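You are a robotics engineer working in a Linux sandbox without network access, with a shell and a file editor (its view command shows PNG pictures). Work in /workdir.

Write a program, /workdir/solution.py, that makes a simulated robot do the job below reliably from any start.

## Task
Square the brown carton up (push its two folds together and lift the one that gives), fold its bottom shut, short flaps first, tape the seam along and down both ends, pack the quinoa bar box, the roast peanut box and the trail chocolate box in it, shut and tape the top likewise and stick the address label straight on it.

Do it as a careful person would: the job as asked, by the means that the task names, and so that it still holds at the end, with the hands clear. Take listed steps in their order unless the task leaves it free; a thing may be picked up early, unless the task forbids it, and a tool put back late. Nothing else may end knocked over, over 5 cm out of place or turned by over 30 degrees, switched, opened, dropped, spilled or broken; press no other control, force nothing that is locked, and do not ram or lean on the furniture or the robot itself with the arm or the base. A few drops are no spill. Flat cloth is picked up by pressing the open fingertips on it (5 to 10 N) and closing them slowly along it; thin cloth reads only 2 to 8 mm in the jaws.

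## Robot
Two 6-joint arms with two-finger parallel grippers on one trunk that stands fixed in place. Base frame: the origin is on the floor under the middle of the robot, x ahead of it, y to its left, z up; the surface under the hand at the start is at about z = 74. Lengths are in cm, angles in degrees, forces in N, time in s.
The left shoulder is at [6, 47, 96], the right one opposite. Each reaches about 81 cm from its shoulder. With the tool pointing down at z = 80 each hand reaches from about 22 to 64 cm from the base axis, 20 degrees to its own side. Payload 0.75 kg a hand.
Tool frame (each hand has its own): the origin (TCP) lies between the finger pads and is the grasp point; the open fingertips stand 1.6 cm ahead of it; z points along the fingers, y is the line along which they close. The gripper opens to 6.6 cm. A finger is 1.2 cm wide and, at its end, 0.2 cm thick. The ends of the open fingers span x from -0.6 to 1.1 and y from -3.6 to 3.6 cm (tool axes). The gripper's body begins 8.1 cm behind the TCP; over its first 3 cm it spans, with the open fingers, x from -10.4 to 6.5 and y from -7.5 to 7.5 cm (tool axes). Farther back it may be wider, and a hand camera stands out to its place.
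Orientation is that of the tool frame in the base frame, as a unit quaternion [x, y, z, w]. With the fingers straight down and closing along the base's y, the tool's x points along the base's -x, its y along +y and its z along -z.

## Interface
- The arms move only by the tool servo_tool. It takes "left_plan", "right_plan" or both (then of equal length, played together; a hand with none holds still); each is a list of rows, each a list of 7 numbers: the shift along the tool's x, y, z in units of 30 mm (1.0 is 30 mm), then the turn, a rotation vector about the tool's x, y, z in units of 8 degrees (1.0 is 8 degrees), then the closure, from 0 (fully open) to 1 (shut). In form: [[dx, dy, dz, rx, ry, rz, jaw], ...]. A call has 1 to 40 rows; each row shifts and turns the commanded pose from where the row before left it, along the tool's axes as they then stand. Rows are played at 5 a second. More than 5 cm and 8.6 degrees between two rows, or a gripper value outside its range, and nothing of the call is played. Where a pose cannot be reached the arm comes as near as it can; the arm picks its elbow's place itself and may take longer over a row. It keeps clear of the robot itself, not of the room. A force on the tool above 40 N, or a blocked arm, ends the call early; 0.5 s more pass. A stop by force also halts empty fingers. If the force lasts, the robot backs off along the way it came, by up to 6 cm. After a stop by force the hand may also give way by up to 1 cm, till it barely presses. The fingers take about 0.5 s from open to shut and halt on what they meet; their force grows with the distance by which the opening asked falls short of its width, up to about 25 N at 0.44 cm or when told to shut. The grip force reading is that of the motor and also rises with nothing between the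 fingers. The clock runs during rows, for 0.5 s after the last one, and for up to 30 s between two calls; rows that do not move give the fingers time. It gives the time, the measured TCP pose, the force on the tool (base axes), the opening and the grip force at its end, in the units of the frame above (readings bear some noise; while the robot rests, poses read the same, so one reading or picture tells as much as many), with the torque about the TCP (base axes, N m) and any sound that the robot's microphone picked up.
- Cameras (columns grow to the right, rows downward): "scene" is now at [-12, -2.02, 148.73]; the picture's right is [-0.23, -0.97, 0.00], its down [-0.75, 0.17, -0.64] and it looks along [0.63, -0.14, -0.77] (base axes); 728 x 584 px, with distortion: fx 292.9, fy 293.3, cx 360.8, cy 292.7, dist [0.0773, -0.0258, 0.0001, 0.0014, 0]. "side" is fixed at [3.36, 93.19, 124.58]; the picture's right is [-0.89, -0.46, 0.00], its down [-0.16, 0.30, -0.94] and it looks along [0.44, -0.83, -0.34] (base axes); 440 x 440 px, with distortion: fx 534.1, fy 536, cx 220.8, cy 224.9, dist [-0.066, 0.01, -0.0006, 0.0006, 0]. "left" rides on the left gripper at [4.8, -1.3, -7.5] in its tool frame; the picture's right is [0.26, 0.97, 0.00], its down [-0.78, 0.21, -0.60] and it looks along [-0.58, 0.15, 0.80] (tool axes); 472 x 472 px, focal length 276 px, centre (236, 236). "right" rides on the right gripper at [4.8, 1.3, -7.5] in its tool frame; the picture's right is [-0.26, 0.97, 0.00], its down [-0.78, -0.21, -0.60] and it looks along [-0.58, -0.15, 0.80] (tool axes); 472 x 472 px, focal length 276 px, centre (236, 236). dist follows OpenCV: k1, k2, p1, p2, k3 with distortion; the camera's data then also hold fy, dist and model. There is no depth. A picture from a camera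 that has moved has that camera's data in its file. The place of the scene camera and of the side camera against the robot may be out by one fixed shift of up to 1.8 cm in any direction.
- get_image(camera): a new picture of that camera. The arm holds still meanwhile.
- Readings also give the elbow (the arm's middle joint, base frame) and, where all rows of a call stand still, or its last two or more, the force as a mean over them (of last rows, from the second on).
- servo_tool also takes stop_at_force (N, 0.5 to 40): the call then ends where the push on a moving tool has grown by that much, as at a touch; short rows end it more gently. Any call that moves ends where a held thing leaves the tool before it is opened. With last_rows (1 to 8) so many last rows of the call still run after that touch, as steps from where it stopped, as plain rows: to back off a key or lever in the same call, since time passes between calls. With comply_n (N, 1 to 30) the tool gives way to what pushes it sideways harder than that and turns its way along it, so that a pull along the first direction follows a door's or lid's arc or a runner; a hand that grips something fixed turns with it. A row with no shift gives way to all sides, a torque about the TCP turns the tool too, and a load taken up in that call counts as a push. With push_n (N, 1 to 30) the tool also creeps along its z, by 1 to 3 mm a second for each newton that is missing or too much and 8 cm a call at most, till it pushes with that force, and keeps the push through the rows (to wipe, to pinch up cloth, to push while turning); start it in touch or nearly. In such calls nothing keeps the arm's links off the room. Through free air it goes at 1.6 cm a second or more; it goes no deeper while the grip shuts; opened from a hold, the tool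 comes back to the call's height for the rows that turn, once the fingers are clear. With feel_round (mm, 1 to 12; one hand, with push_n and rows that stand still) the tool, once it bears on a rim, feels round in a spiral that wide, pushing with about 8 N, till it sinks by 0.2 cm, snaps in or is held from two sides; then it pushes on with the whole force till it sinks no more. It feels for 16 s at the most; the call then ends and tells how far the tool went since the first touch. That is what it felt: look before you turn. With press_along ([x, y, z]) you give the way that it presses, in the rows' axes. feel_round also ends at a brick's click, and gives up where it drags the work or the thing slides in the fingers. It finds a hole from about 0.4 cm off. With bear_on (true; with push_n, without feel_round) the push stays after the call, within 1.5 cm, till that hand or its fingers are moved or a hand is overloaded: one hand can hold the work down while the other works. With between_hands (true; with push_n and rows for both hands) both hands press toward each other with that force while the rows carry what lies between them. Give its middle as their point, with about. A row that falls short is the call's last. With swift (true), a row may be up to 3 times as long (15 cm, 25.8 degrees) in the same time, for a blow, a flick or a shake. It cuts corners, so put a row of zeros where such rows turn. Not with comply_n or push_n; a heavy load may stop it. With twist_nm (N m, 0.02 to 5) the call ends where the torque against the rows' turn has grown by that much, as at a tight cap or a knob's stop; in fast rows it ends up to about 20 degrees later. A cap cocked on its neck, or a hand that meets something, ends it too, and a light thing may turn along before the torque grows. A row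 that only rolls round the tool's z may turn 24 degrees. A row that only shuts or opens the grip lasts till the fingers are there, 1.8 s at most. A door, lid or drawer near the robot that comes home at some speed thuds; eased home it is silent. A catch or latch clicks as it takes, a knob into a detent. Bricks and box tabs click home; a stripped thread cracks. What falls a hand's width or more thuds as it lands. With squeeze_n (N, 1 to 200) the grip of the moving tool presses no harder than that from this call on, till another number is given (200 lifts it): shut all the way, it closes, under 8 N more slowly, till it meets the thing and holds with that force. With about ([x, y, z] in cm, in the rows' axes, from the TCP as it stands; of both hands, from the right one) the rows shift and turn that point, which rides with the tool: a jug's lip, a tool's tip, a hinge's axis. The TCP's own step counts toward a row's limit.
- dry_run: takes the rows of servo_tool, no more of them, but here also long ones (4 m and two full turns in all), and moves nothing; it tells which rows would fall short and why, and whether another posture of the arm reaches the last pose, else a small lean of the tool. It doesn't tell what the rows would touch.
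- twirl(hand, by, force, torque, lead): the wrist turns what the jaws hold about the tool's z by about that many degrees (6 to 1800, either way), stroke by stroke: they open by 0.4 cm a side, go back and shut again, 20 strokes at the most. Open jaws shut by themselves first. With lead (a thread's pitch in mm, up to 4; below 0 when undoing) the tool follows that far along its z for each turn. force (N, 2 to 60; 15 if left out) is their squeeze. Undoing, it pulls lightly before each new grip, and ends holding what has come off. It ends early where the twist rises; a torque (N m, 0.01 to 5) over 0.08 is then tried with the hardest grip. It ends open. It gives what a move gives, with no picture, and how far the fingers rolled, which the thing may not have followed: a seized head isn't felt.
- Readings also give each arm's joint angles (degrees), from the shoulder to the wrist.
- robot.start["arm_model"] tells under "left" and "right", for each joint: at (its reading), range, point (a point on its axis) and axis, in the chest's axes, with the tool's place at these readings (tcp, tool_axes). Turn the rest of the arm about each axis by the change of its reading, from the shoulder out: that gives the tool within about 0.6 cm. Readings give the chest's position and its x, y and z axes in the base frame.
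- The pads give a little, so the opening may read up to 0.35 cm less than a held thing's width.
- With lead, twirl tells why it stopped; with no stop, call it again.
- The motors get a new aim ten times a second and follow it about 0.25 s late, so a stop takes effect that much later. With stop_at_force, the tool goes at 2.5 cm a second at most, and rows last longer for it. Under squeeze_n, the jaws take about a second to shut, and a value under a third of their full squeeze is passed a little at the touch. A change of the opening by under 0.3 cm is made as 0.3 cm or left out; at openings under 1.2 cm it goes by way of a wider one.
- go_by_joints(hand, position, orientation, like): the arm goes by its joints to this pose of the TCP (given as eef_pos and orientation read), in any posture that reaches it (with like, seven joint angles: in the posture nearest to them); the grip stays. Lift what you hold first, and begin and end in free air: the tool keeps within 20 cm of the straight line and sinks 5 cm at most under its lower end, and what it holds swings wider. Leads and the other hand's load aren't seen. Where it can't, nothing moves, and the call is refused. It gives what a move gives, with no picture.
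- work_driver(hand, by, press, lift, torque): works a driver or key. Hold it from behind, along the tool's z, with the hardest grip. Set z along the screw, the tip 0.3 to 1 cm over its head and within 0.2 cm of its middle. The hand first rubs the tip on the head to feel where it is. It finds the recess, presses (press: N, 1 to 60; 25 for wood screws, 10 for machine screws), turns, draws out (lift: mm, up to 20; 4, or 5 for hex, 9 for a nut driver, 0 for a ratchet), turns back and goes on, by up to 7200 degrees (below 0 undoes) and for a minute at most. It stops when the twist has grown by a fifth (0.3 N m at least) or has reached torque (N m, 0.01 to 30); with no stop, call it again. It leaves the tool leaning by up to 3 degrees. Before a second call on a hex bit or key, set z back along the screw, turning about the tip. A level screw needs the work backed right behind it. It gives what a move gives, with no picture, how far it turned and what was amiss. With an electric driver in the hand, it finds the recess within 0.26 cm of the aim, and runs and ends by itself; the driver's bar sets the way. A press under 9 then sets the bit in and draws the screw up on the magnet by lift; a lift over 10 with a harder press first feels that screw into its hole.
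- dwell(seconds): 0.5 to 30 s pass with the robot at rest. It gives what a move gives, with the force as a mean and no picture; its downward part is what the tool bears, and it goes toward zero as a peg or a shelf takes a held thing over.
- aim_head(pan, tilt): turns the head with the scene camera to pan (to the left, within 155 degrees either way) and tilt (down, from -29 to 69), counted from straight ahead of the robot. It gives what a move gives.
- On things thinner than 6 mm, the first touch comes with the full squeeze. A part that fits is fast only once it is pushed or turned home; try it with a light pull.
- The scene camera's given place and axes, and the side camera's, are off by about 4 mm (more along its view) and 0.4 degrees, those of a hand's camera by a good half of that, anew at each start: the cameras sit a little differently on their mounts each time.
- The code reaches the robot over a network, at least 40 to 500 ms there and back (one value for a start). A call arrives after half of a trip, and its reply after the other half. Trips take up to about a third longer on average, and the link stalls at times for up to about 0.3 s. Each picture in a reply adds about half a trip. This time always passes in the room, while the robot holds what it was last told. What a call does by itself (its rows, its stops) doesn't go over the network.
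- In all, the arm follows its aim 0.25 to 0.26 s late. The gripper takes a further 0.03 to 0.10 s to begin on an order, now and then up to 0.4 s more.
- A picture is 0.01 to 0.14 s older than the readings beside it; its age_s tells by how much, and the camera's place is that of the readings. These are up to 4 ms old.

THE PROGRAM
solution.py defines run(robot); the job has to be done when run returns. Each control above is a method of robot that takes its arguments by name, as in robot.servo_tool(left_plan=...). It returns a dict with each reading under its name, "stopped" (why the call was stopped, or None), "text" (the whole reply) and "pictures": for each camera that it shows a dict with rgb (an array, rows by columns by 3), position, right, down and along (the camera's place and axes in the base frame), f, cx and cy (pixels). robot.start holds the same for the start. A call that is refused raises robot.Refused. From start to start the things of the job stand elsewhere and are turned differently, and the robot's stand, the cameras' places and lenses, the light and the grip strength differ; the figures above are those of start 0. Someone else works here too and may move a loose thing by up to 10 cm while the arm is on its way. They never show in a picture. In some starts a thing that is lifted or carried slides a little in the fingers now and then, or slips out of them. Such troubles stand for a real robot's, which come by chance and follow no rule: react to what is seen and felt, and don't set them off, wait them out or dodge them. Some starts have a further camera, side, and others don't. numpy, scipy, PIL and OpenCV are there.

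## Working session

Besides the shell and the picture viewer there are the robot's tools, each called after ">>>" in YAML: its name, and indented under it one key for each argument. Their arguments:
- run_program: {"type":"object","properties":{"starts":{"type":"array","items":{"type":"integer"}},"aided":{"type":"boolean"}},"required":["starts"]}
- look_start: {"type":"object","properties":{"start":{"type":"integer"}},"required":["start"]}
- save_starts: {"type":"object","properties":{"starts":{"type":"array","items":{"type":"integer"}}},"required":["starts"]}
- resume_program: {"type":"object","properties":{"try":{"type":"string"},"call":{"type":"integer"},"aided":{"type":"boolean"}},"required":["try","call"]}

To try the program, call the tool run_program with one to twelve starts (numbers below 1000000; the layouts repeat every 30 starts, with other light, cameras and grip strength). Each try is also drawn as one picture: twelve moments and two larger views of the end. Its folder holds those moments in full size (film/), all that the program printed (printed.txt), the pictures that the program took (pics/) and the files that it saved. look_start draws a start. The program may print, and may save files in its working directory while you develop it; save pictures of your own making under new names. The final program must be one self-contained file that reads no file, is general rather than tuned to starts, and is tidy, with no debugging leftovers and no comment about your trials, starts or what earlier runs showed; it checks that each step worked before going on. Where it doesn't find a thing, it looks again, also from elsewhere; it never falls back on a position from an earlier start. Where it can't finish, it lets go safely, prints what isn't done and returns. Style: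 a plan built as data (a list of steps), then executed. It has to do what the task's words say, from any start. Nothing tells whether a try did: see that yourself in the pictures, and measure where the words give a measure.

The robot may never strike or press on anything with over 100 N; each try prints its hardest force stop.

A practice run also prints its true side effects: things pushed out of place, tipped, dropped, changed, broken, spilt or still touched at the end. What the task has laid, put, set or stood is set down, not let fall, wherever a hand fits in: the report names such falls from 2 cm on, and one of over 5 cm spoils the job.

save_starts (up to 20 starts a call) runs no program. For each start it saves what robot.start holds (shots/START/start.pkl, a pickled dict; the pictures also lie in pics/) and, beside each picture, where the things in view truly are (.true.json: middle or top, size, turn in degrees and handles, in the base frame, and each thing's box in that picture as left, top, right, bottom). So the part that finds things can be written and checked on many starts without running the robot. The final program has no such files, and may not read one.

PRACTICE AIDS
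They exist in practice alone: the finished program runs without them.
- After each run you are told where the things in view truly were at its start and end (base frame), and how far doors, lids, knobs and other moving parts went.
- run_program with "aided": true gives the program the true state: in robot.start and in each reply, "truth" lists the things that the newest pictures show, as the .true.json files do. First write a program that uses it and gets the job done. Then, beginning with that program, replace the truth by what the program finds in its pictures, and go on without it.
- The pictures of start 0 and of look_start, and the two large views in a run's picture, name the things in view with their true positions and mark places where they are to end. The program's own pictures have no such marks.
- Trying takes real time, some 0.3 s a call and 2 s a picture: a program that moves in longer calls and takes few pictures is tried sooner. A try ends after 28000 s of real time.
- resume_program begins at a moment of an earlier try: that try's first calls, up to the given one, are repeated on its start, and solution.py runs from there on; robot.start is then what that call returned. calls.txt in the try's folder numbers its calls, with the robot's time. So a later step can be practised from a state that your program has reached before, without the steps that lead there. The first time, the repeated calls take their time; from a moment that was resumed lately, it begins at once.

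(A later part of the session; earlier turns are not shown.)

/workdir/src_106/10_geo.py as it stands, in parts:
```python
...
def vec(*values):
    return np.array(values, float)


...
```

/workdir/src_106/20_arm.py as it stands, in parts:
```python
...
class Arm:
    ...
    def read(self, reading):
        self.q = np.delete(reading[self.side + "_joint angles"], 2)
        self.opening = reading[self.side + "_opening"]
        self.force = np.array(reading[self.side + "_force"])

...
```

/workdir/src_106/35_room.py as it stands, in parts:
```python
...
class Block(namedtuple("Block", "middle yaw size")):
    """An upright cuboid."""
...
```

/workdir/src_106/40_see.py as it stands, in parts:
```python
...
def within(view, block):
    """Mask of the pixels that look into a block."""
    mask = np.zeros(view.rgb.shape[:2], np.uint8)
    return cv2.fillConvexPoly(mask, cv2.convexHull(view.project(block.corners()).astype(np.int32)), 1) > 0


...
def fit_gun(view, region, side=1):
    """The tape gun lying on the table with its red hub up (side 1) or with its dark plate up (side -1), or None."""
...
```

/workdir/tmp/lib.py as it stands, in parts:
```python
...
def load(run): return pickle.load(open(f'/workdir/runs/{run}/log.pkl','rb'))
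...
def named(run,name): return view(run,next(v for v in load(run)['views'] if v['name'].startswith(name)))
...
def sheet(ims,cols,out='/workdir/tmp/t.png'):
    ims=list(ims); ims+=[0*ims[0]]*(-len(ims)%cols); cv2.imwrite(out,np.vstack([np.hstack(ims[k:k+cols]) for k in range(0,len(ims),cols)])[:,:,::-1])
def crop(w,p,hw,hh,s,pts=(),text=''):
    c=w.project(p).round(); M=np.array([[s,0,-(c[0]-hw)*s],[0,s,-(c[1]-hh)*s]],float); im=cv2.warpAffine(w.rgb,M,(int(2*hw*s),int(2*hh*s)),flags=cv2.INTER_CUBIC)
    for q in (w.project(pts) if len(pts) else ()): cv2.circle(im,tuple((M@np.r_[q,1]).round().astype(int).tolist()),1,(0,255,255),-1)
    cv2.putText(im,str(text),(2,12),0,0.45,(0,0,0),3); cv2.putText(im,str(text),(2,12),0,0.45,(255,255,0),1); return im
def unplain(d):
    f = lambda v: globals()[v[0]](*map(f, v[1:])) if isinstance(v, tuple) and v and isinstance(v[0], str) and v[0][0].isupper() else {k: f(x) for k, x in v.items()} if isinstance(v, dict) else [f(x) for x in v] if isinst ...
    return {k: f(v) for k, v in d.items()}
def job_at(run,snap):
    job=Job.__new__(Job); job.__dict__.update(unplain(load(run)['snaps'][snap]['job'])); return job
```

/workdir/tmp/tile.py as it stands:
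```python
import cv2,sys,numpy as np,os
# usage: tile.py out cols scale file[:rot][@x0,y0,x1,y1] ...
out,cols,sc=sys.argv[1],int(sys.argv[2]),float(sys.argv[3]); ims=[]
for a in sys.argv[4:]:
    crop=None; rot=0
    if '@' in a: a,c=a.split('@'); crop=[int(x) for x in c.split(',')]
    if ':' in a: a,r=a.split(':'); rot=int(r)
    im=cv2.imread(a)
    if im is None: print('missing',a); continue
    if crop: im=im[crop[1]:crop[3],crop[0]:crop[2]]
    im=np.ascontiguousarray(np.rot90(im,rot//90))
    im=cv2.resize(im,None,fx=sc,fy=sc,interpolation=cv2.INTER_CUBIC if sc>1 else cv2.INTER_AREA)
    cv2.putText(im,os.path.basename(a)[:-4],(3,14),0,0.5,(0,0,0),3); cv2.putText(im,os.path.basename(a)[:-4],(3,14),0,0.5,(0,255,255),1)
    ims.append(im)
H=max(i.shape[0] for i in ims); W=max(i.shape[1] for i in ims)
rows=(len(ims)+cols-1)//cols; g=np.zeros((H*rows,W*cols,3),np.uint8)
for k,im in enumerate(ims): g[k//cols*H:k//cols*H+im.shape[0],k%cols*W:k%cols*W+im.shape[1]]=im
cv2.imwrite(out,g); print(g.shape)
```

View /workdir/tmp/t.png

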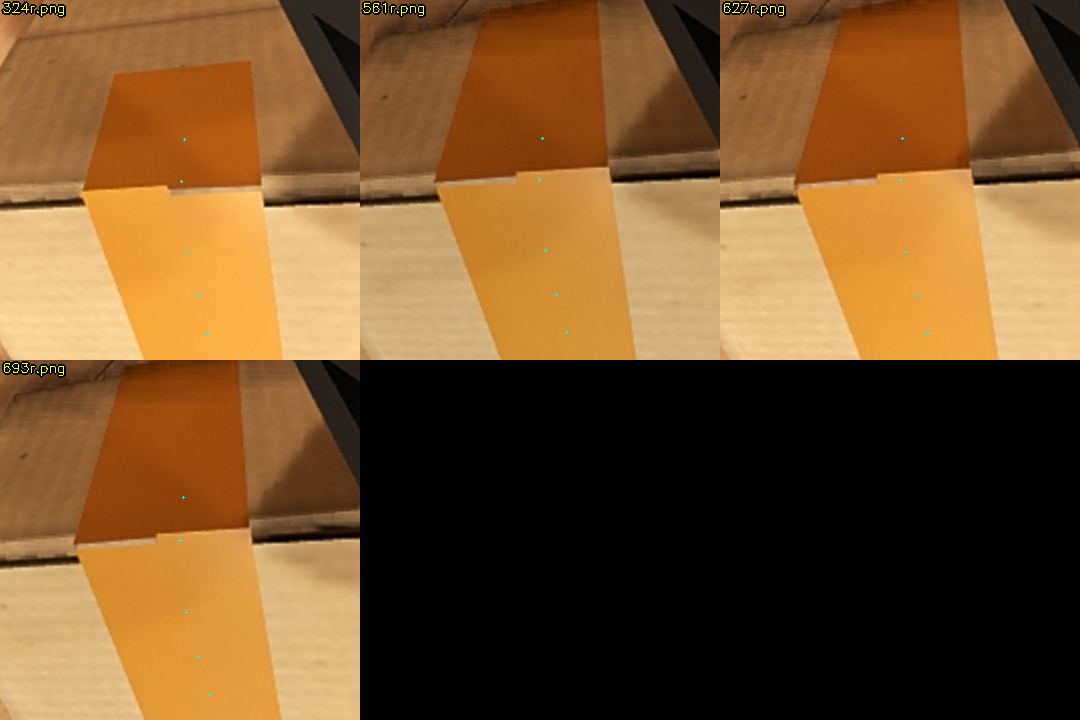

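```bash
cd /workdir && cat src/dev_post.py && cat > tmp/x.py <<'E'
exec(open('/workdir/tmp/lib.py').read())
run='106_start63'
L=load(run); print(L.keys(), L['snaps'].keys()); 
job=job_at(run,'13'); print(job.corner, job.home)
w=named(run,'261s')
for side in (1,-1):
    print(side, fit_gun(w, within(w, Block(job.corner + vec(30, -55, 2), 0, vec(60, 110, 4))), side))
sheet([crop(w,vec(70,-65,75),50,40,6), cv2.resize(named(run,'267r').rgb,(600,480))],2)
E
python3 tmp/x.py
```

```text
_look = Job.look
def look(s, arm=None, tag=''):
    v = _look(s, arm); r = s.robot; name = '%03d%s%s.png' % (r.n, 's' if arm is None else arm.side[0], tag)
    cv2.imwrite(name, v.rgb[:, :, ::-1])
    r.views.append(dict(name=name, step=r.step, origin=v.origin, axes=v.axes, matrix=v.matrix, dist=v.dist, truth=r.fresh, side=arm and arm.side, lever=s.right.lever,
                        q={a.side: a.q + a.zero for a in s.body.arms}, gap={a.side: a.opening for a in s.body.arms}, world=plain(s.__dict__)))
    return v
Job.look = look
def plain(d):
    f = lambda v: (type(v).__name__, *map(f, v)) if hasattr(v, '_fields') else {k: f(x) for k, x in v.items()} if isinstance(v, dict) else [f(x) for x in v] if isinstance(v, list) else v.copy() if isinstance(v, np.ndarray) else v
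    return {k: f(v) for k, v in d.items() if k not in ('robot', 'body', 'left', 'right', 'put_back')}
def unplain(d):
    f = lambda v: globals()[v[0]](*map(f, v[1:])) if isinstance(v, tuple) and v and isinstance(v[0], str) and v[0][0].isupper() else {k: f(x) for k, x in v.items()} if isinstance(v, dict) else [f(x) for x in v] if isinstance(v, list) else v
    return {k: f(v) for k, v in d.items()}
def snap(s, name):
    r = s.robot; r.snaps[name] = dict(n=r.n, job=plain(s.__dict__), arms=[plain(a.__dict__) for a in s.body.arms], T=dict(r.T), reading=r.log[-1]['r'] if r.log else SNAP and SNAP['reading'])
NOTES = open('notes.txt', 'w')
def say(*a): print('#%d' % JOB.robot.n, *a, file=NOTES, flush=True)
def arms(s): return ' '.join('%s lag%s F%s' % (a.side[0].upper(), a.lag, a.force.round()) for a in s.body.arms)
def truth(s):
    F = s.robot.fresh; c = F.get('brown carton')
    return '' if not c else ' '.join(map(str, ['T', c['centre'], c['yaw'], c['tilt'], *['%s%s=%.0f' % (k[0], k.split()[1][0], v['now']) for k, v in F.items() if 'now' in v and abs(v['now']) > 2.5 and k != 'back wall']]))
def hook(cls, name, after=None, before=None):
    old = globals()[name] if cls is None else getattr(cls, name)
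    def new(*a, **k):
        if before: before(*a, **k)
        r = old(*a, **k)
        if after: after(r, *a)
        return r
    new.__name__ = name
    globals().__setitem__(name, new) if cls is None else setattr(cls, name, new)
def roller(job):
    rim, yaw = job.carton.seam; a = job.right; P = a.pose; o = 'roller %s' % ((P.p + P.axes @ a.lever - rim - Z * CARD) @ turn(Z, yaw)); g = job.robot.fresh.get('red tape gun')
    if g:
        m = vec(*g['centre']); d = m - g['handles'][0]; w = unit(np.cross(d, -P.axes[:, 1])); u = turn(w, -10.55) @ unit(d)
        o += ' true %s' % ((m + 14.15 * u - 5.05 * np.cross(w, u) - rim - Z * CARD) @ turn(Z, yaw))
    return o
HEARD = [0]
def rolled(_, run, *spots):
    if PICS > 1: JOB.look(None, 'roll')
    S = [e['r'].get('heard') for e in JOB.robot.log]; say('  ', tuple(round(float(x), 1) for x in spots[-1]), run.trim or '', roller(JOB), run.arm.force.round(), run.arm.opening, ' '.join(x for x in S[HEARD[0]:] if x)); HEARD[0] = len(S)
PICS = 0
hook(None, 'fit_carton', lambda r, *a: say('carton', r[0].middle, 'yaw %.0f wall %.0f q %.2f' % (r[0].block().yaw, r[0].wall, r[1]), r[0].flaps[r[0].upper].round(), truth(JOB)))
hook(None, 'fit_held_gun', lambda r, v, m, A: say('   gauge', (r[0] + r[1] @ ROLLER - m - A @ ROLLER) @ A, 'q %.0f' % r[2]))
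hook(None, 'taped', lambda r, *a: say('taped', r.astype(int)))
hook(None, 'solve_errors', lambda r, *a: say('cal', r[1:]))
hook(TapeRun, 'go', rolled); hook(TapeRun, 'steer', rolled)
hook(Body, 'wait', None, lambda *a: (PICS and JOB.look(None, 'hold'), say('  hold', arms(JOB), truth(JOB))))
_init = Trouble.__init__
def tinit(s, m): _init(s, m); say('TROUBLE', m, [(f.name, f.line[:60]) for f in traceback.extract_stack()[-5:-2]], arms(JOB)); print('#%d' % JOB.robot.n, JOB.robot.step, 'TROUBLE', m[:150]); 'FAKE' in globals() or JOB.look(None, 'trouble')
Trouble.__init__ = tinit
def steps(job, first=0, last=99):
    for k, (what, actions) in list(enumerate(plan()))[first:last + 1]:
        snap(job, str(k)); job.robot.step = '%d %s' % (k, actions[-1][0].__name__); say('--', k, what)
        t = carry_out(job, actions)
        if t is not None: print('GAVE UP', what, t); return False
    return True
def run(robot):
    global JOB
    if SNAP: robot.start = {**SNAP['reading'], **robot.start}
    r = Proxy(robot, SNAP['n'] if SNAP else 0); JOB = job = Job(r); r.arms = job.body.arms
    if SNAP:
        job.__dict__.update(unplain(SNAP['job'])); r.T = {**SNAP['T'], **r.T}
        for a, d in zip(job.body.arms, SNAP['arms']): a.__dict__.update(unplain(d))
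    try:
        dev(job)
    except Exception:
        tb = traceback.extract_tb(sys.exc_info()[2]); print('>> #%d' % r.n, repr(sys.exc_info()[1]), [(f.name, f.lineno) for f in tb[3:]], tb[-1].line[:150])
    snap(job, 'end'); r.save(); print('end at call', r.n, r.step)
dict_keys(['log', 'views', 'snaps']) dict_keys(['0', '1', '2', '3', '4', '5', '6', '7', '8', '9', '10', '11', '12', '13', 'end'])
[32.8 35.2 74. ] Block(middle=array([ 51.1, -49.9,  76.9]), yaw=np.float64(14.400000000000002), size=array([30.7, 12.5,  5.8]))
1 None
-1 Block(middle=array([ 77.6, -70.7,  76.9]), yaw=np.float64(16.800000000000004), size=array([30.7, 12.5,  5.8]))
```

View /workdir/tmp/t.png

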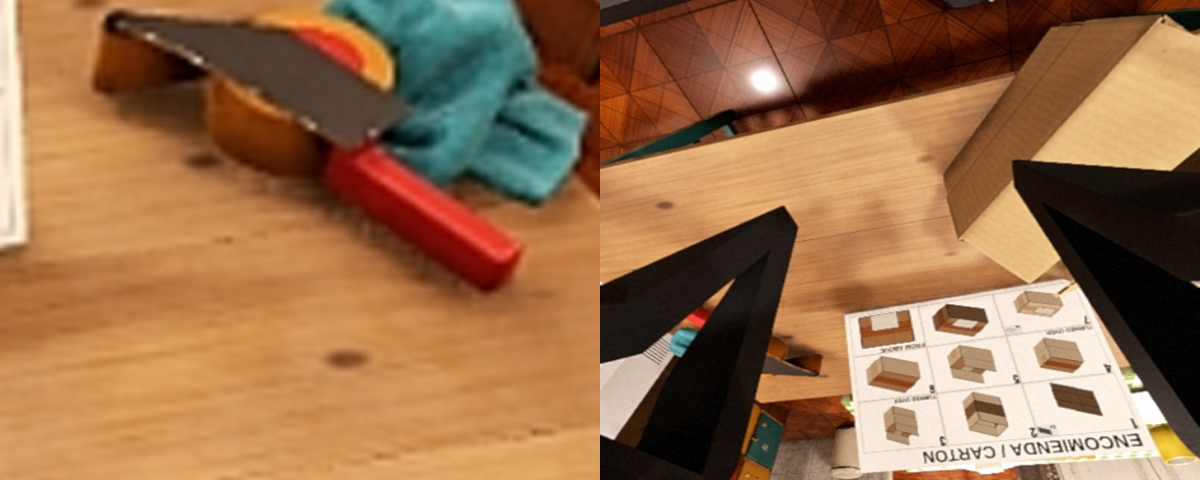

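```bash
cd /workdir && cat src/20_arm.py && sed -n 60,132p src/10_geo.py
```

```text
# A waypoint: tool centre, tool axes, opening (None keeps each as it is) and the force to bear with.
Pose = namedtuple("Pose", "p axes gap push", defaults=(None, None, None, np.zeros(3)))


def tip_pose(tip, axes, gap=None, push=np.zeros(3)):
    return Pose(tip - axes[:, 2] * TIP, axes, gap, push)


class Arm:
    """One arm in true coordinates; zero errors, friction and sag are allowed for in what it is told."""

    def __init__(self, side, reading):
        self.side = side
        self.zero = np.zeros(6)         # true minus read joint angles
        self.mount = np.zeros(6)        # shift and turn of the hand camera on its mount
        self.drift = np.zeros(6)        # direction in which each joint last moved
        self.lever = Z * TIP            # where a push acts, in the tool's axes
        self.read(reading)
        self.gap = OPEN if self.opening > OPEN - 0.4 else 0.0
        self.settle()

    def read(self, reading):
        self.q = np.delete(reading[self.side + "_joint angles"], 2)
        self.opening = reading[self.side + "_opening"]
        self.force = np.array(reading[self.side + "_force"])

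    @property
    def pose(self):
        return Pose(*forward(self.side, self.q + self.zero), self.gap)

    @property
    def tip(self):
        return self.pose.p + self.pose.axes[:, 2] * TIP

    @property
    def lag(self):
        """How far the point where the tool bears is held back from its goal."""
        return self.goal.p - self.pose.p + (self.goal.axes - self.pose.axes) @ self.lever

    def aim_for(self, q):
        return forward(self.side, q + FRICTION * self.drift - sag(q))

    def settle(self):
        """Take the present pose as the goal; true while nothing but a carried load acts on the tool."""
        self.goal, self.aim, self.strain = self.pose, self.aim_for(self.q), np.zeros(6)

    def joints_for(self, pose):
        """Joint angles of a pose, wound up so far that the soft joints bear its push."""
        q = inverse(self.side, pose.p, pose.axes)
        spindles, places = linkage(q)[2:]
        point, push = MIRROR[self.side] @ (pose.p + pose.axes @ self.lever), MIRROR[self.side] @ pose.push
        return q + self.strain + GIVE * (np.cross(point - places, push) * spindles).sum(1)

    def stiffen(self, normal=None):
        """Wind the joints up by what they lag, against a force that was not foreseen; not along a given normal."""
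        q = inverse(self.side, *self.goal[:2])
        if normal is None:
            self.strain = np.clip(self.strain + 0.8 * (q - self.q - self.zero) * (STRAIN > 0), -STRAIN, STRAIN)
        else:
            short = inverse(self.side, self.goal.p + self.lag - normal * (self.lag @ normal), self.goal.axes) - q
            self.strain = np.clip(self.strain + 0.7 * short, -STRAIN[0], STRAIN[0])

    def row(self, pose):
        q = self.joints_for(pose)
        self.drift = np.clip(self.drift + (q - self.joints_for(self.goal)) / 0.15, -1, 1)
        (p0, axes0), (p1, axes1) = self.aim, self.aim_for(q - self.zero)
        self.goal, self.aim, self.gap = pose, (p1, axes1), pose.gap
        return [*map(float, axes0.T @ (p1 - p0) / 3), *map(float, turn_of(axes0.T @ axes1) / 8), 1 - pose.gap / OPEN]

    def through(self, *stops):
        """Waypoints that take the joints evenly from one set of angles to the next."""
        stops = [inverse(self.side, *self.pose[:2]), *stops]
        return [Pose(*forward(self.side, q)) for a, b in zip(stops, stops[1:])
                for q in np.linspace(a, b, int(abs(b - a).max() / 6) + 2)[1:]]

    def leg(self, start, end):
        """Waypoints between two poses: on a straight line if the joints can follow it, else joint by joint."""
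        q0, q1 = inverse(self.side, *start[:2]), inverse(self.side, *end[:2])
        count = int(max(abs(q1 - q0).max() / 12, np.linalg.norm(end.p - start.p) / 6)) + 2
        shares, spin = np.linspace(0, 1, count + 1), turn_of(start.axes.T @ end.axes)
        curved = [Pose(*forward(self.side, q0 + (q1 - q0) * t), end.gap) for t in shares]
        straight = [Pose(start.p + (end.p - start.p) * t, start.axes @ turn(spin, t) if np.linalg.norm(spin) < 20 else pose.axes, end.gap)
                    for t, pose in zip(shares, curved)]
        joints = np.array([inverse(self.side, *pose[:2]) for pose in straight])
        fits = reach(self.side, straight) > min(reach(self.side, [start, end]) - 1, 0) and abs(np.diff(joints, axis=0)).max() < 30
        return (straight if fits else curved)[1:-1] + [end]


class Body:
    """Moves one or both arms through waypoints."""

    def __init__(self, robot):
        self.robot, self.sounds, self.stirred = robot, "", True
        self.left, self.right = self.arms = Arm("left", robot.start), Arm("right", robot.start)

    def move(self, paths, step=3.0, swing=6.0, free=True, alarms=2, **options):
        """Play {arm: waypoints} in step with each other.  Give free=False for a move that begins in contact.

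        The move goes on after so many false alarms of force from a nearly straight arm.
        """
        for arm in paths:
            if free:
                arm.settle()
        tracks = {arm: [arm.goal] for arm in paths}
        for k in range(max(map(len, paths.values()))):
            legs = {}
            for arm, path in paths.items():
                a, b = tracks[arm][-1], path[min(k, len(path) - 1)]
                b = Pose(*(old if new is None else new for old, new in zip(a, b)))
                legs[arm] = a, b, turn_of(a.axes.T @ b.axes)
            count = int(max(max(np.linalg.norm(b.p - a.p) / step, np.linalg.norm(w) / swing,
                                np.linalg.norm(b.push - a.push) / 3) for a, b, w in legs.values()) + 0.95) or 1
            for arm, (a, b, w) in legs.items():
                tracks[arm] += [Pose(a.p + (b.p - a.p) * t, a.axes @ turn(w, t), b.gap, a.push + (b.push - a.push) * t)
                                for t in np.arange(1, count + 1) / count]
        for arm, track in tracks.items():
            if reach(arm.side, track) < min(reach(arm.side, [arm.pose, arm.goal]) - 1, -2.5):
                raise Trouble(f"the {arm.side} arm cannot reach that far")
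        for k in range(1, len(next(iter(tracks.values()))), 40):
            plans = {arm.side + "_plan": [arm.row(pose) for pose in track[k:k + 40]] for arm, track in tracks.items()}
            elbows = {arm: arm.q[2] for arm in paths}
            stopped = self.note(self.robot.servo_tool(**plans, **options))["stopped"]
            if stopped:
                rest = {arm: [arm.goal] for arm in self.arms}
                for arm in self.arms:
                    arm.settle()
                alarm = re.search(r"row (\d+) \((\w+) hand\): the force", stopped)
                if not (alarm and alarms and any(arm.side == alarm[2] and min(elbows[arm], arm.q[2]) < STRAIGHT for arm in paths)):
                    raise Trouble("the move was stopped: " + stopped)
                rest.update({arm: track[k + int(alarm[1]) - 1:] or track[-1:] for arm, track in tracks.items()})
                return self.move(rest, min(step, 1.0), swing, alarms=alarms - 1, **options)

    def insist(self, paths, normal=None, **options):
        """Play waypoints one by one, each time making up for the lag so far."""
        for stage in zip(*paths.values()):
            self.move({arm: [pose] for arm, pose in zip(paths, stage)}, free=False, **options)
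            for arm in paths:
                arm.stiffen(normal)

    def relax(self):
        for arm in self.arms:
            arm.strain = np.zeros(6)

    def go(self, arm, *path, **options):
        self.move({arm: path}, **options)

    def fly(self, goals):
        """Take {arm: pose} through free air."""
        self.move({arm: arm.leg(arm.pose, pose) for arm, pose in goals.items()})

    def wait(self, seconds):
        self.note(self.robot.dwell(seconds=seconds))

    def note(self, reply):
        for arm in self.arms:
            arm.read(reply)
        self.sounds, self.stirred = self.sounds + str(reply.get("heard") or ""), True
        return reply

    return float(np.degrees(np.arctan2(v[1], v[0])))


def frame(z, x=None, y=None):
    """Tool axes from the direction of the fingers and a hint for one other axis."""
    z = unit(z)
    y = unit(np.cross(z, x) if y is None else y - z * (y @ z))
    return np.column_stack([np.cross(y, z), y, z])


def at_height(p, z):
    return vec(p[0], p[1], z)


# ---------------------------------------------------------------- arm model

SHOULDER = vec(6, -47, 96)
UPPER, UPPER_BEND, FORE, HAND = np.hypot(5.955, 30), np.degrees(np.arctan2(5.955, 30)), 30.0, 19.97
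LOWEST, HIGHEST = vec(-170, -100, 24, -165, 8, -168), vec(170, 67, 172, 165, 121, 168)
FLANGE = np.array([[0, 0, 1.0], [0, 1, 0], [-1, 0, 0]])
MIRROR = {"left": np.diag([1.0, -1, 1]), "right": np.eye(3)}
FRICTION = vec(0.09, 0.73, 0.49, 0.22, 0.23, 0.2)      # degrees by which each joint trails its aim
SAG = vec(0, 0.023, 0.0143, 0.059, 0.03, 0)            # degrees per cm of the hand's lever
GIVE = vec(7.2, 2.2, 2.6, 5, 2, 30) / 1000             # degrees per N cm
STRAIN = vec(3, 1.5, 1.5, 0, 0, 0)                     # most degrees of wind-up against a lag
STRAIGHT = 48                                          # elbow angle below which friction reads as a large force
OPEN = 6.6
TIP = 1.6                                              # fingertips ahead of the tool centre


def linkage(q):
    """Tool pose, joint axes and joint places of the right arm."""
    waist = turn(Z, q[0])
    elbow = SHOULDER + waist @ turn(Y, q[1] + UPPER_BEND) @ Z * UPPER
    fore = waist @ turn(Y, q[1] + q[2] - 90)
    wrist = elbow + fore @ X * FORE
    rolled = fore @ turn(X, q[3])
    bent = rolled @ turn(Y, q[4])
    axes = bent @ turn(X, q[5]) @ FLANGE
    return (wrist + axes[:, 2] * HAND, axes, np.array([Z, waist @ Y, waist @ Y, fore @ X, rolled @ Y, bent @ X]),
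            np.array([SHOULDER, SHOULDER, elbow, wrist, wrist, wrist]))


def forward(side, q):
    p, axes = linkage(q)[:2]
    return MIRROR[side] @ p, MIRROR[side] @ axes @ MIRROR[side]


def inverse(side, p, axes):
    """Joint angles for a tool pose, with the elbow up and the wrist bent down."""
    p, axes = MIRROR[side] @ p, MIRROR[side] @ axes @ MIRROR[side]
    wrist = p - axes[:, 2] * HAND - SHOULDER
    span = min(np.linalg.norm(wrist), UPPER + FORE - 1e-6)
    lean = np.arctan2(np.hypot(wrist[0], wrist[1]), wrist[2])
    lean -= np.arccos((UPPER ** 2 + span ** 2 - FORE ** 2) / (2 * UPPER * span))
    bend = np.pi - np.arccos((UPPER ** 2 + FORE ** 2 - span ** 2) / (2 * UPPER * FORE))
    q = vec(yaw_of(wrist), np.degrees(lean) - UPPER_BEND, np.degrees(bend) + UPPER_BEND)
    w = (turn(Z, q[0]) @ turn(Y, q[1] + q[2] - 90)).T @ axes @ FLANGE.T
    return np.r_[q, np.degrees([np.arctan2(w[1, 0], -w[2, 0]), np.arccos(np.clip(w[0, 0], -1, 1)),
                                np.arctan2(w[0, 1], w[0, 2])])]


def margin(side, p, axes):
    """Degrees left to the nearest joint limit; negative where the pose is out of reach."""
    q = inverse(side, p, axes)
    return float(min((q - LOWEST).min(), (HIGHEST - q).min()))


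def sag(q):
    """How far the joints yield to the weight of the hand."""
    p, axes, spindles, places = linkage(q)
    return SAG * (np.cross(p - 12 * axes[:, 2] - places, -Z) * spindles).sum(1)
```

```bash
cd /workdir && ls runs/106_start73 | sed -n 18,70p | tr '\n' ' '; cat > tmp/x.py <<'E'
exec(open('/workdir/tmp/lib.py').read())
run='106_start73'
L=load(run)
for v in L['views']:
    n=int(v['name'][:3])
    if 50<=n<=100:
        W=unplain(v['world']); print(v['name'], W['things'].get('quinoa bar box'), {k:(t['centre'],t['yaw']) for k,t in v['truth'].items() if 'quinoa' in k})
for i,e in enumerate(L['log']):
    if 64<=i<=76: print(i, e.get('name'), e['r'].get('left_eef_pos'), e['r'].get('left_opening'), e['r'].get('right_eef_pos'))
E
python3 tmp/x.py; R=runs/106_start73; python3 tmp/tile.py tmp/a.png 2 1 $R/032s.png $R/065s.png
```

```text
029s.png 030s.png 031s.png 032s.png 033s.png 035l.png 038r.png 040strouble.png 046s.png 047s.png 048s.png 049s.png 050s.png 051s.png 052s.png 053s.png 055l.png 064s.png 065s.png 071s.png 077s.png 083s.png 089s.png 095s.png 101strouble.png 107s.png 113s.png 119s.png 125s.png 131s.png 137s.png 143strouble.png 149s.png 155s.png 161s.png 167s.png 173s.png 179s.png 185strouble.png 191s.png 197s.png 203s.png 209s.png 215s.png 221s.png 227strouble.png calls.txt film film.png log.pkl notes.txt pics printed.txt 050s.png None {'quinoa bar box': ([42.0, -6.9, 75.9], -5.0)}
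051s.png None {'quinoa bar box': ([42.0, -6.9, 75.9], -5.0)}
052s.png Block(middle=array([41.6, -7.4, 76.4]), yaw=np.float64(-0.8), size=array([9. , 3.8, 4.8])) {'quinoa bar box': ([42.0, -6.9, 75.9], -5.0)}
053s.png Block(middle=array([41.6, -7.4, 76.4]), yaw=np.float64(-0.8), size=array([9. , 3.8, 4.8])) {'quinoa bar box': ([42.0, -6.9, 75.9], -5.0)}
055l.png Block(middle=array([41.6, -7.4, 76.4]), yaw=np.float64(-0.8), size=array([9. , 3.8, 4.8])) {'quinoa bar box': ([42.0, -6.9, 75.9], -5.0)}
064s.png Block(middle=array([41.6, -7.4, 76.4]), yaw=np.float64(-0.8), size=array([9. , 3.8, 4.8])) {'quinoa bar box': ([42.0, -6.9, 75.9], -5.0)}
065s.png Block(middle=array([41.6, -7.4, 76.4]), yaw=np.float64(-0.4), size=array([9. , 3.8, 4.8])) {'quinoa bar box': ([42.0, -6.9, 75.9], -5.0)}
071s.png Block(middle=array([41.6, -7.4, 76.4]), yaw=np.float64(-0.8), size=array([9. , 3.8, 4.8])) {'quinoa bar box': ([42.0, -6.9, 75.9], -5.0)}
077s.png Block(middle=array([41.6, -7.4, 76.4]), yaw=np.float64(-0.8), size=array([9. , 3.8, 4.8])) {'quinoa bar box': ([42.0, -6.9, 75.9], -5.0)}
083s.png Block(middle=array([40.1, -7.2, 78.5]), yaw=np.float64(-0.4), size=array([4.8, 3.8, 9. ])) {'quinoa bar box': ([42.0, -6.9, 75.9], -5.0)}
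089s.png Block(middle=array([41.6, -7.4, 76.4]), yaw=np.float64(-0.8), size=array([9. , 3.8, 4.8])) {'quinoa bar box': ([42.0, -6.9, 75.9], -5.0)}
095s.png Block(middle=array([41.6, -7.4, 76.4]), yaw=np.float64(-0.4), size=array([9. , 3.8, 4.8])) {'quinoa bar box': ([42.0, -6.9, 75.9], -5.0)}
64 None [29.46, 44.76, 103.71] 6.6 [40.93, -6.88, 86.54]
65 None [29.46, 44.76, 103.71] 6.6 [40.13, -6.59, 83.93]
66 None [29.46, 44.76, 103.71] 6.6 [36.53, -3.24, 84.06]
67 None [29.46, 44.76, 103.71] 6.6 [36.37, -3.04, 88.92]
68 None [29.46, 44.76, 103.71] 6.6 [30.39, -62.38, 103.98]
69 None [29.46, 44.76, 103.71] 6.6 [42.05, -6.76, 82.56]
70 None [29.46, 44.76, 103.71] 6.6 [41.83, -6.9, 79.63]
71 None [29.46, 44.76, 103.71] 6.6 [38.48, -3.55, 79.67]
72 None [29.46, 44.76, 103.71] 6.6 [38.47, -3.56, 84.21]
73 None [29.46, 44.76, 103.71] 6.6 [30.55, -62.51, 103.93]
74 None [29.46, 44.76, 103.71] 6.6 [41.87, -6.87, 82.22]
75 None [29.46, 44.76, 103.71] 6.6 [41.48, -6.96, 79.68]
76 None [29.46, 44.76, 103.7] 6.6 [38.33, -3.39, 80.03]
(584, 1456, 3)
```

View /workdir/tmp/a.png

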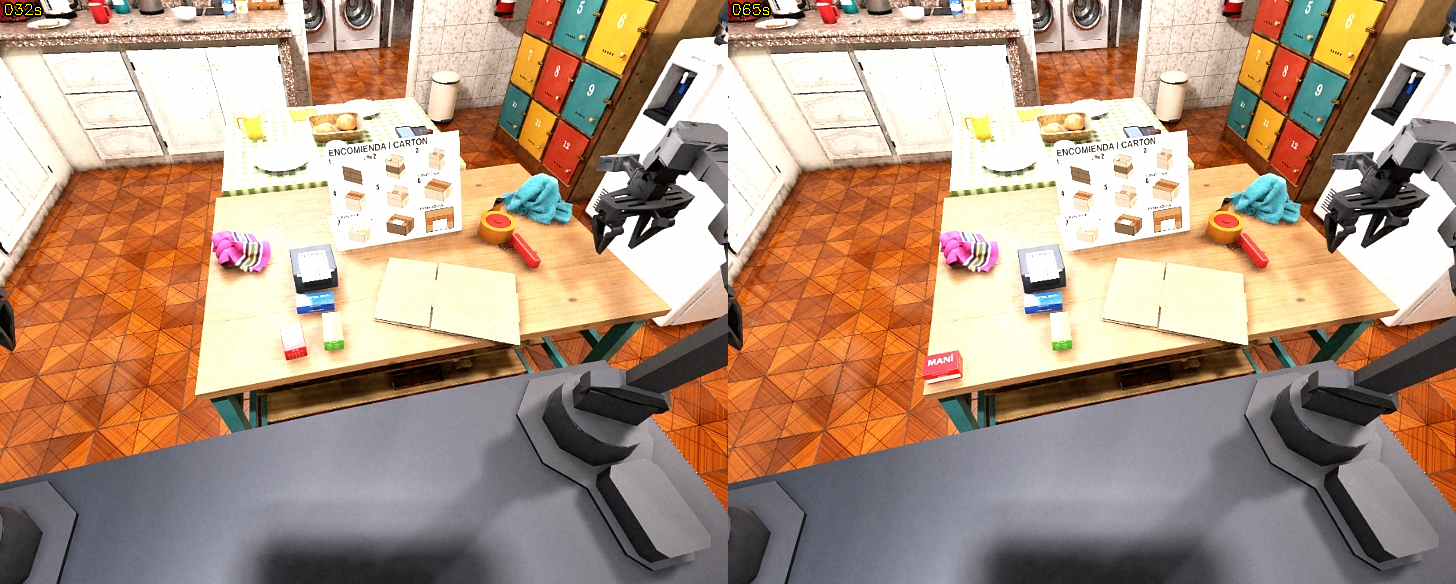

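```bash
cd /workdir && cat tmp/fl.py; python3 tmp/fl.py 106_start72 205 222; python3 tmp/fl.py 106_start63 205 222; R=runs/106_start72; python3 tmp/tile.py tmp/a.png 3 2 $R/196s.png@250,200,470,400 $R/219shold.png@250,200,470,400 $R/223s.png@250,200,470,400 $R/242strouble.png@250,200,470,400 $R/270strouble.png@250,200,470,400 $R/284s.png@250,200,470,400; ls shots | tr '\n' ' '
```

```text
exec(open('/workdir/tmp/lib.py').read())
run,a,b=sys.argv[1],int(sys.argv[2]),int(sys.argv[3])
L=load(run); S=L['snaps']; arms=S['end']['arms']
c=[v for v in L['views'] if int(v['name'][:3])<=a+2][-1]
k=max((k for k in S if S[k]['n']<=a+1),key=lambda k:S[k]['n']); C=Carton(*S[k]['job']['carton'][1:]); rim,yaw=C.seam; R=turn(Z,yaw)
print('rim',rim,yaw)
for e in L['log']:
    if a<=e['n']<=b:
        o='%d %s'%(e['n'],e['k'][:5])
        for side,A in zip(('left','right'),arms):
            q=np.delete(e['r'][side+'_joint angles'],2); p,ax=forward(side,q+A['zero']); g=e['goal'][side]
            tip=p+ax[:,2]*TIP; gt=g[0]+g[1][:,2]*TIP
            o+=' | %s goal%s lag%s push%s F%s'%(side[0],(gt-rim)@R,(gt-tip)@R,(g[3]@R).round(),(np.array(e['r'][side+'_force'])@R).round())
        print(re.sub(r' +',' ',o),e['r'].get('heard') or '',(e['r'].get('stopped') or '')[:30])
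rim [ 42.1 -12.2  91.5] 137.75
205 servo | l goal[-0. -8. 3.] lag[ 0. -0.2 -0.5] push[0. 2. 0.] F[-4. -5. 1.] | r goal[0. 5.4 0.2] lag[ 0. -0.4 0.2] push[-0. -2. -6.] F[-1. 2. 8.]  
206 servo | l goal[-0. -8. 3.] lag[ 0. -0.2 -0.4] push[-0. 1. 0.] F[-1. -4. 1.] | r goal[-0. 5.2 -0.8] lag[ 0. -0.2 0.3] push[ 0. -1. -6.] F[-1. 1. 7.]  
207 servo | l goal[-0. -8. 3.] lag[-0. -0.2 -0.4] push[0. 0. 0.] F[ 4. -2. 1.] | r goal[ 0. 5.3 -1.6] lag[ 0. -0.2 -0. ] push[ 0. -0. -6.] F[-1. 3. 9.]  
208 servo | l goal[-0. -8. 6.] lag[0.1 0.2 0.8] push[0. 0. 0.] F[-9. -0. -2.] | r goal[ 0. 5.3 -1.6] lag[ 0. -0.2 0. ] push[ -0. -0. -11.] F[-1. 2. 14.]  
209 servo | l goal[ 0. -6.9 6. ] lag[0.3 0.6 0.7] push[-0. 5. -2.] F[-0. -5. -0.] | r goal[ 0. 5.3 -1.6] lag[ 0.1 0.2 -0.1] push[ 0. -5. -11.] F[-1. 5. 6.]  
210 servo | l goal[ 0. -5.8 5.8] lag[0.2 1.3 1.2] push[ 0. 5. -3.] F[ 1. -6. 0.] | r goal[ 0. 5.3 -1.6] lag[0.1 0.1 0.1] push[ -0. -5. -11.] F[0. 5. 9.]  
211 servo | l goal[ 0. -4.9 5.4] lag[0.2 2. 1.5] push[ 0. 4. -4.] F[ 0. -9. 1.] | r goal[ 0. 5.3 -1.6] lag[0. 0.1 0. ] push[ -0. -4. -11.] F[0. 4. 9.]  
212 servo | l goal[-0. -4.1 4.8] lag[0.4 1.6 0.7] push[-0. 4. -5.] F[ 6. -11. 1.] | r goal[ 0. 5.3 -1.6] lag[ 0.1 -0.1 0. ] push[ 0. -4. -11.] F[ 0. 8. 11.]  
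213 servo | l goal[-0. -3.6 4. ] lag[0.3 1.9 0.2] push[ 0. 3. -5.] F[ 5. -11. 4.] | r goal[ 0. 5.3 -1.6] lag[ 0. -0.2 0.1] push[ -0. -3. -11.] F[-1. 8. 13.]  
214 servo | l goal[ 0. -3.1 3.3] lag[ 0.5 2.2 -0.6] push[ 0. 3. -6.] F[11. -9. 5.] | r goal[ 0. 5.3 -1.6] lag[ 0.1 -0.2 0.1] push[ 0. -3. -11.] F[ 0. 8. 13.]  
215 servo | l goal[ 0. -2.9 2.4] lag[ 0.8 2.7 -1.1] push[ 0. 2. -6.] F[ 9. -7. 10.] | r goal[ 0. 5.3 -1.6] lag[ 0.1 -0.1 0. ] push[ -0. -2. -11.] F[-1. 8. 15.]  
216 servo | l goal[ 0. -2.7 1.6] lag[ 0.9 3.2 -1.3] push[-0. 1. -6.] F[ 3. -7. 15.] | r goal[ 0. 5.3 -1.6] lag[ 0.1 -0.2 0.1] push[ 0. -1. -11.] F[ 1. 8. 16.]  
217 servo | l goal[ 0. -2.7 0.8] lag[ 1.1 4.1 -0.9] push[-0. 0. -6.] F[ 1. -7. 17.] | r goal[ 0. 5.3 -1.6] lag[ 0.1 -0.2 0.1] push[ 0. -0. -11.] F[ 0. 9. 18.]  
218 servo | l goal[ 0. -2.7 0.8] lag[1.2 5.1 0.8] push[ 0. 0. -9.] F[ 4. -5. 12.] | r goal[ 0. 5.3 -1.6] lag[ 0.1 -0.1 0. ] push[-0. -0. -9.] F[-1. 4. 5.]  
220 dwell | l goal[ 0. -2.7 0.8] lag[1.2 5.1 0.8] push[ 0. 0. -9.] F[ 5. -7. 10.] | r goal[ 0. 5.3 -1.6] lag[ 0.1 -0.1 0. ] push[-0. -0. -9.] F[-1. 6. 6.]  
221 servo | l goal[-0. -5.2 6. ] lag[0.2 0.1 0.7] push[0. 0. 0.] F[-0. 0. -3.] | r goal[0. 7.7 3.9] lag[-0. 0.2 -0.5] push[0. 0. 0.] F[-1. -4. -1.]  
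222 servo | l goal[ 46.8 -33.5 10.9] lag[-0.2 -0.1 -0.3] push[0. 0. 0.] F[-2. -1. 1.] | r goal[-24.5 45. 10.9] lag[0.1 0.1 0.2] push[0. 0. 0.] F[ 3. 1. -2.]  
rim [ 42.1 -12.3  91.5] 138.0
205 servo | l goal[ 0. -8. 3.] lag[-0.1 0.2 0.1] push[-0. 2. 0.] F[-0. -2. -2.] | r goal[-0. 5.4 0.2] lag[-0. 0.1 -0.2] push[ 0. -2. -6.] F[-0. -0. 8.]  
206 servo | l goal[ 0. -8. 3.] lag[ 0. 0.3 -0.1] push[-0. 1. 0.] F[ 0. -2. -1.] | r goal[-0. 5.2 -0.8] lag[ 0. 0.1 -0.1] push[ 0. -1. -6.] F[-0. -0. 9.]  
207 servo | l goal[ 0. -8. 3.] lag[ 0. 0.2 -0.1] push[0. 0. 0.] F[-2. -2. -1.] | r goal[ 0. 5.3 -1.6] lag[ 0. -0. 0.] push[ 0. -0. -6.] F[ 0. 2. 12.]  
208 servo | l goal[ 0. -8. 6.] lag[0.2 0.5 0.7] push[0. 0. 0.] F[-9. -2. -1.] | r goal[ 0. 5.3 -1.6] lag[0. 0.1 0. ] push[ 0. -0. -11.] F[ 0. 1. 15.]  
209 servo | l goal[ 0. -6.9 6. ] lag[0.3 0.2 0.7] push[-0. 5. -2.] F[ 2. -5. -1.] | r goal[ 0. 5.3 -1.6] lag[0. 0.1 0. ] push[ 0. -5. -11.] F[ 1. 6. 11.]  
210 servo | l goal[ 0. -5.8 5.8] lag[0.3 1.4 1.1] push[-0. 5. -3.] F[-4. -6. 0.] | r goal[ 0. 5.3 -1.6] lag[0.1 0.1 0. ] push[ 0. -5. -11.] F[ 0. 7. 10.]  
211 servo | l goal[ 0. -4.9 5.4] lag[0.3 2.1 1.2] push[-0. 4. -4.] F[ 3. -9. 0.] | r goal[ 0. 5.3 -1.6] lag[0. 0.1 0.1] push[ 0. -4. -11.] F[ 1. 8. 11.]  
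212 servo | l goal[ 0. -4.1 4.8] lag[0.3 2. 0.8] push[-0. 4. -5.] F[ 5. -11. 2.] | r goal[ 0. 5.3 -1.6] lag[0. 0.1 0.1] push[ 0. -4. -11.] F[-0. 10. 11.]  
213 servo | l goal[ 0. -3.6 4. ] lag[0.3 1.9 0.4] push[-0. 3. -5.] F[ -2. -10. 5.] | r goal[ 0. 5.3 -1.6] lag[0.1 0.1 0. ] push[ 0. -3. -11.] F[-1. 7. 11.]  
214 servo | l goal[ 0. -3.1 3.3] lag[ 0.4 2.2 -0.3] push[-0. 3. -6.] F[13. -9. 5.] | r goal[ 0. 5.3 -1.6] lag[ 0.1 -0.1 0.1] push[ 0. -3. -11.] F[-0. 6. 10.]  
215 servo | l goal[ 0. -2.9 2.4] lag[ 0.5 2. -0.9] push[-0. 2. -6.] F[12. -5. 8.] | r goal[ 0. 5.3 -1.6] lag[ 0.1 -0.1 0.1] push[ 0. -2. -11.] F[-1. 4. 10.]  
216 servo | l goal[ 0. -2.7 1.6] lag[ 0.5 1.7 -1.1] push[-0. 1. -6.] F[ 1. -2. 10.] | r goal[ 0. 5.3 -1.6] lag[ 0.1 -0.1 0.1] push[ 0. -1. -11.] F[-1. 3. 8.]  
217 servo | l goal[ 0. -2.7 0.8] lag[-0.1 -0. -0.3] push[-0. 0. -6.] F[6. 1. 9.] | r goal[ 0. 5.3 -1.6] lag[ 0.1 -0.1 0.1] push[ 0. -0. -11.] F[-1. -0. 8.]  
218 servo | l goal[ 0. -2.7 0.8] lag[ 0. -0. -0.3] push[-0. 0. -9.] F[ 2. 0. 12.] | r goal[ 0. 5.3 -1.6] lag[ 0.1 0. -0. ] push[ 0. -0. -9.] F[-0. -1. 3.]  
220 dwell | l goal[ 0. -2.7 0.8] lag[ 0. -0. -0.3] push[-0. 0. -9.] F[ 1. 0. 13.] | r goal[ 0. 5.3 -1.6] lag[ 0.1 0. -0. ] push[ 0. -0. -9.] F[ 0. -1. 2.]  
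221 servo | l goal[ 0. -5.2 6. ] lag[0.2 0.1 0.7] push[0. 0. 0.] F[-0. -0. -2.] | r goal[-0. 7.7 3.9] lag[ 0. 0. -0.1] push[0. 0. 0.] F[-1. -4. -1.]  
222 servo | l goal[ 46.7 -33.7 10.9] lag[-0.2 -0.3 -0. ] push[0. 0. 0.] F[-3. -2. 1.] | r goal[-24.3 45. 10.9] lag[0.1 0. 0.2] push[0. 0. 0.] F[ 3. 1. -2.]  
(800, 1320, 3)
0 1 10 11 2 3 30 31 32 33 34 35 36 37 38 39 4 40 41 5 6 60 61 62 63 64 65 66 67 7 8 9 
```

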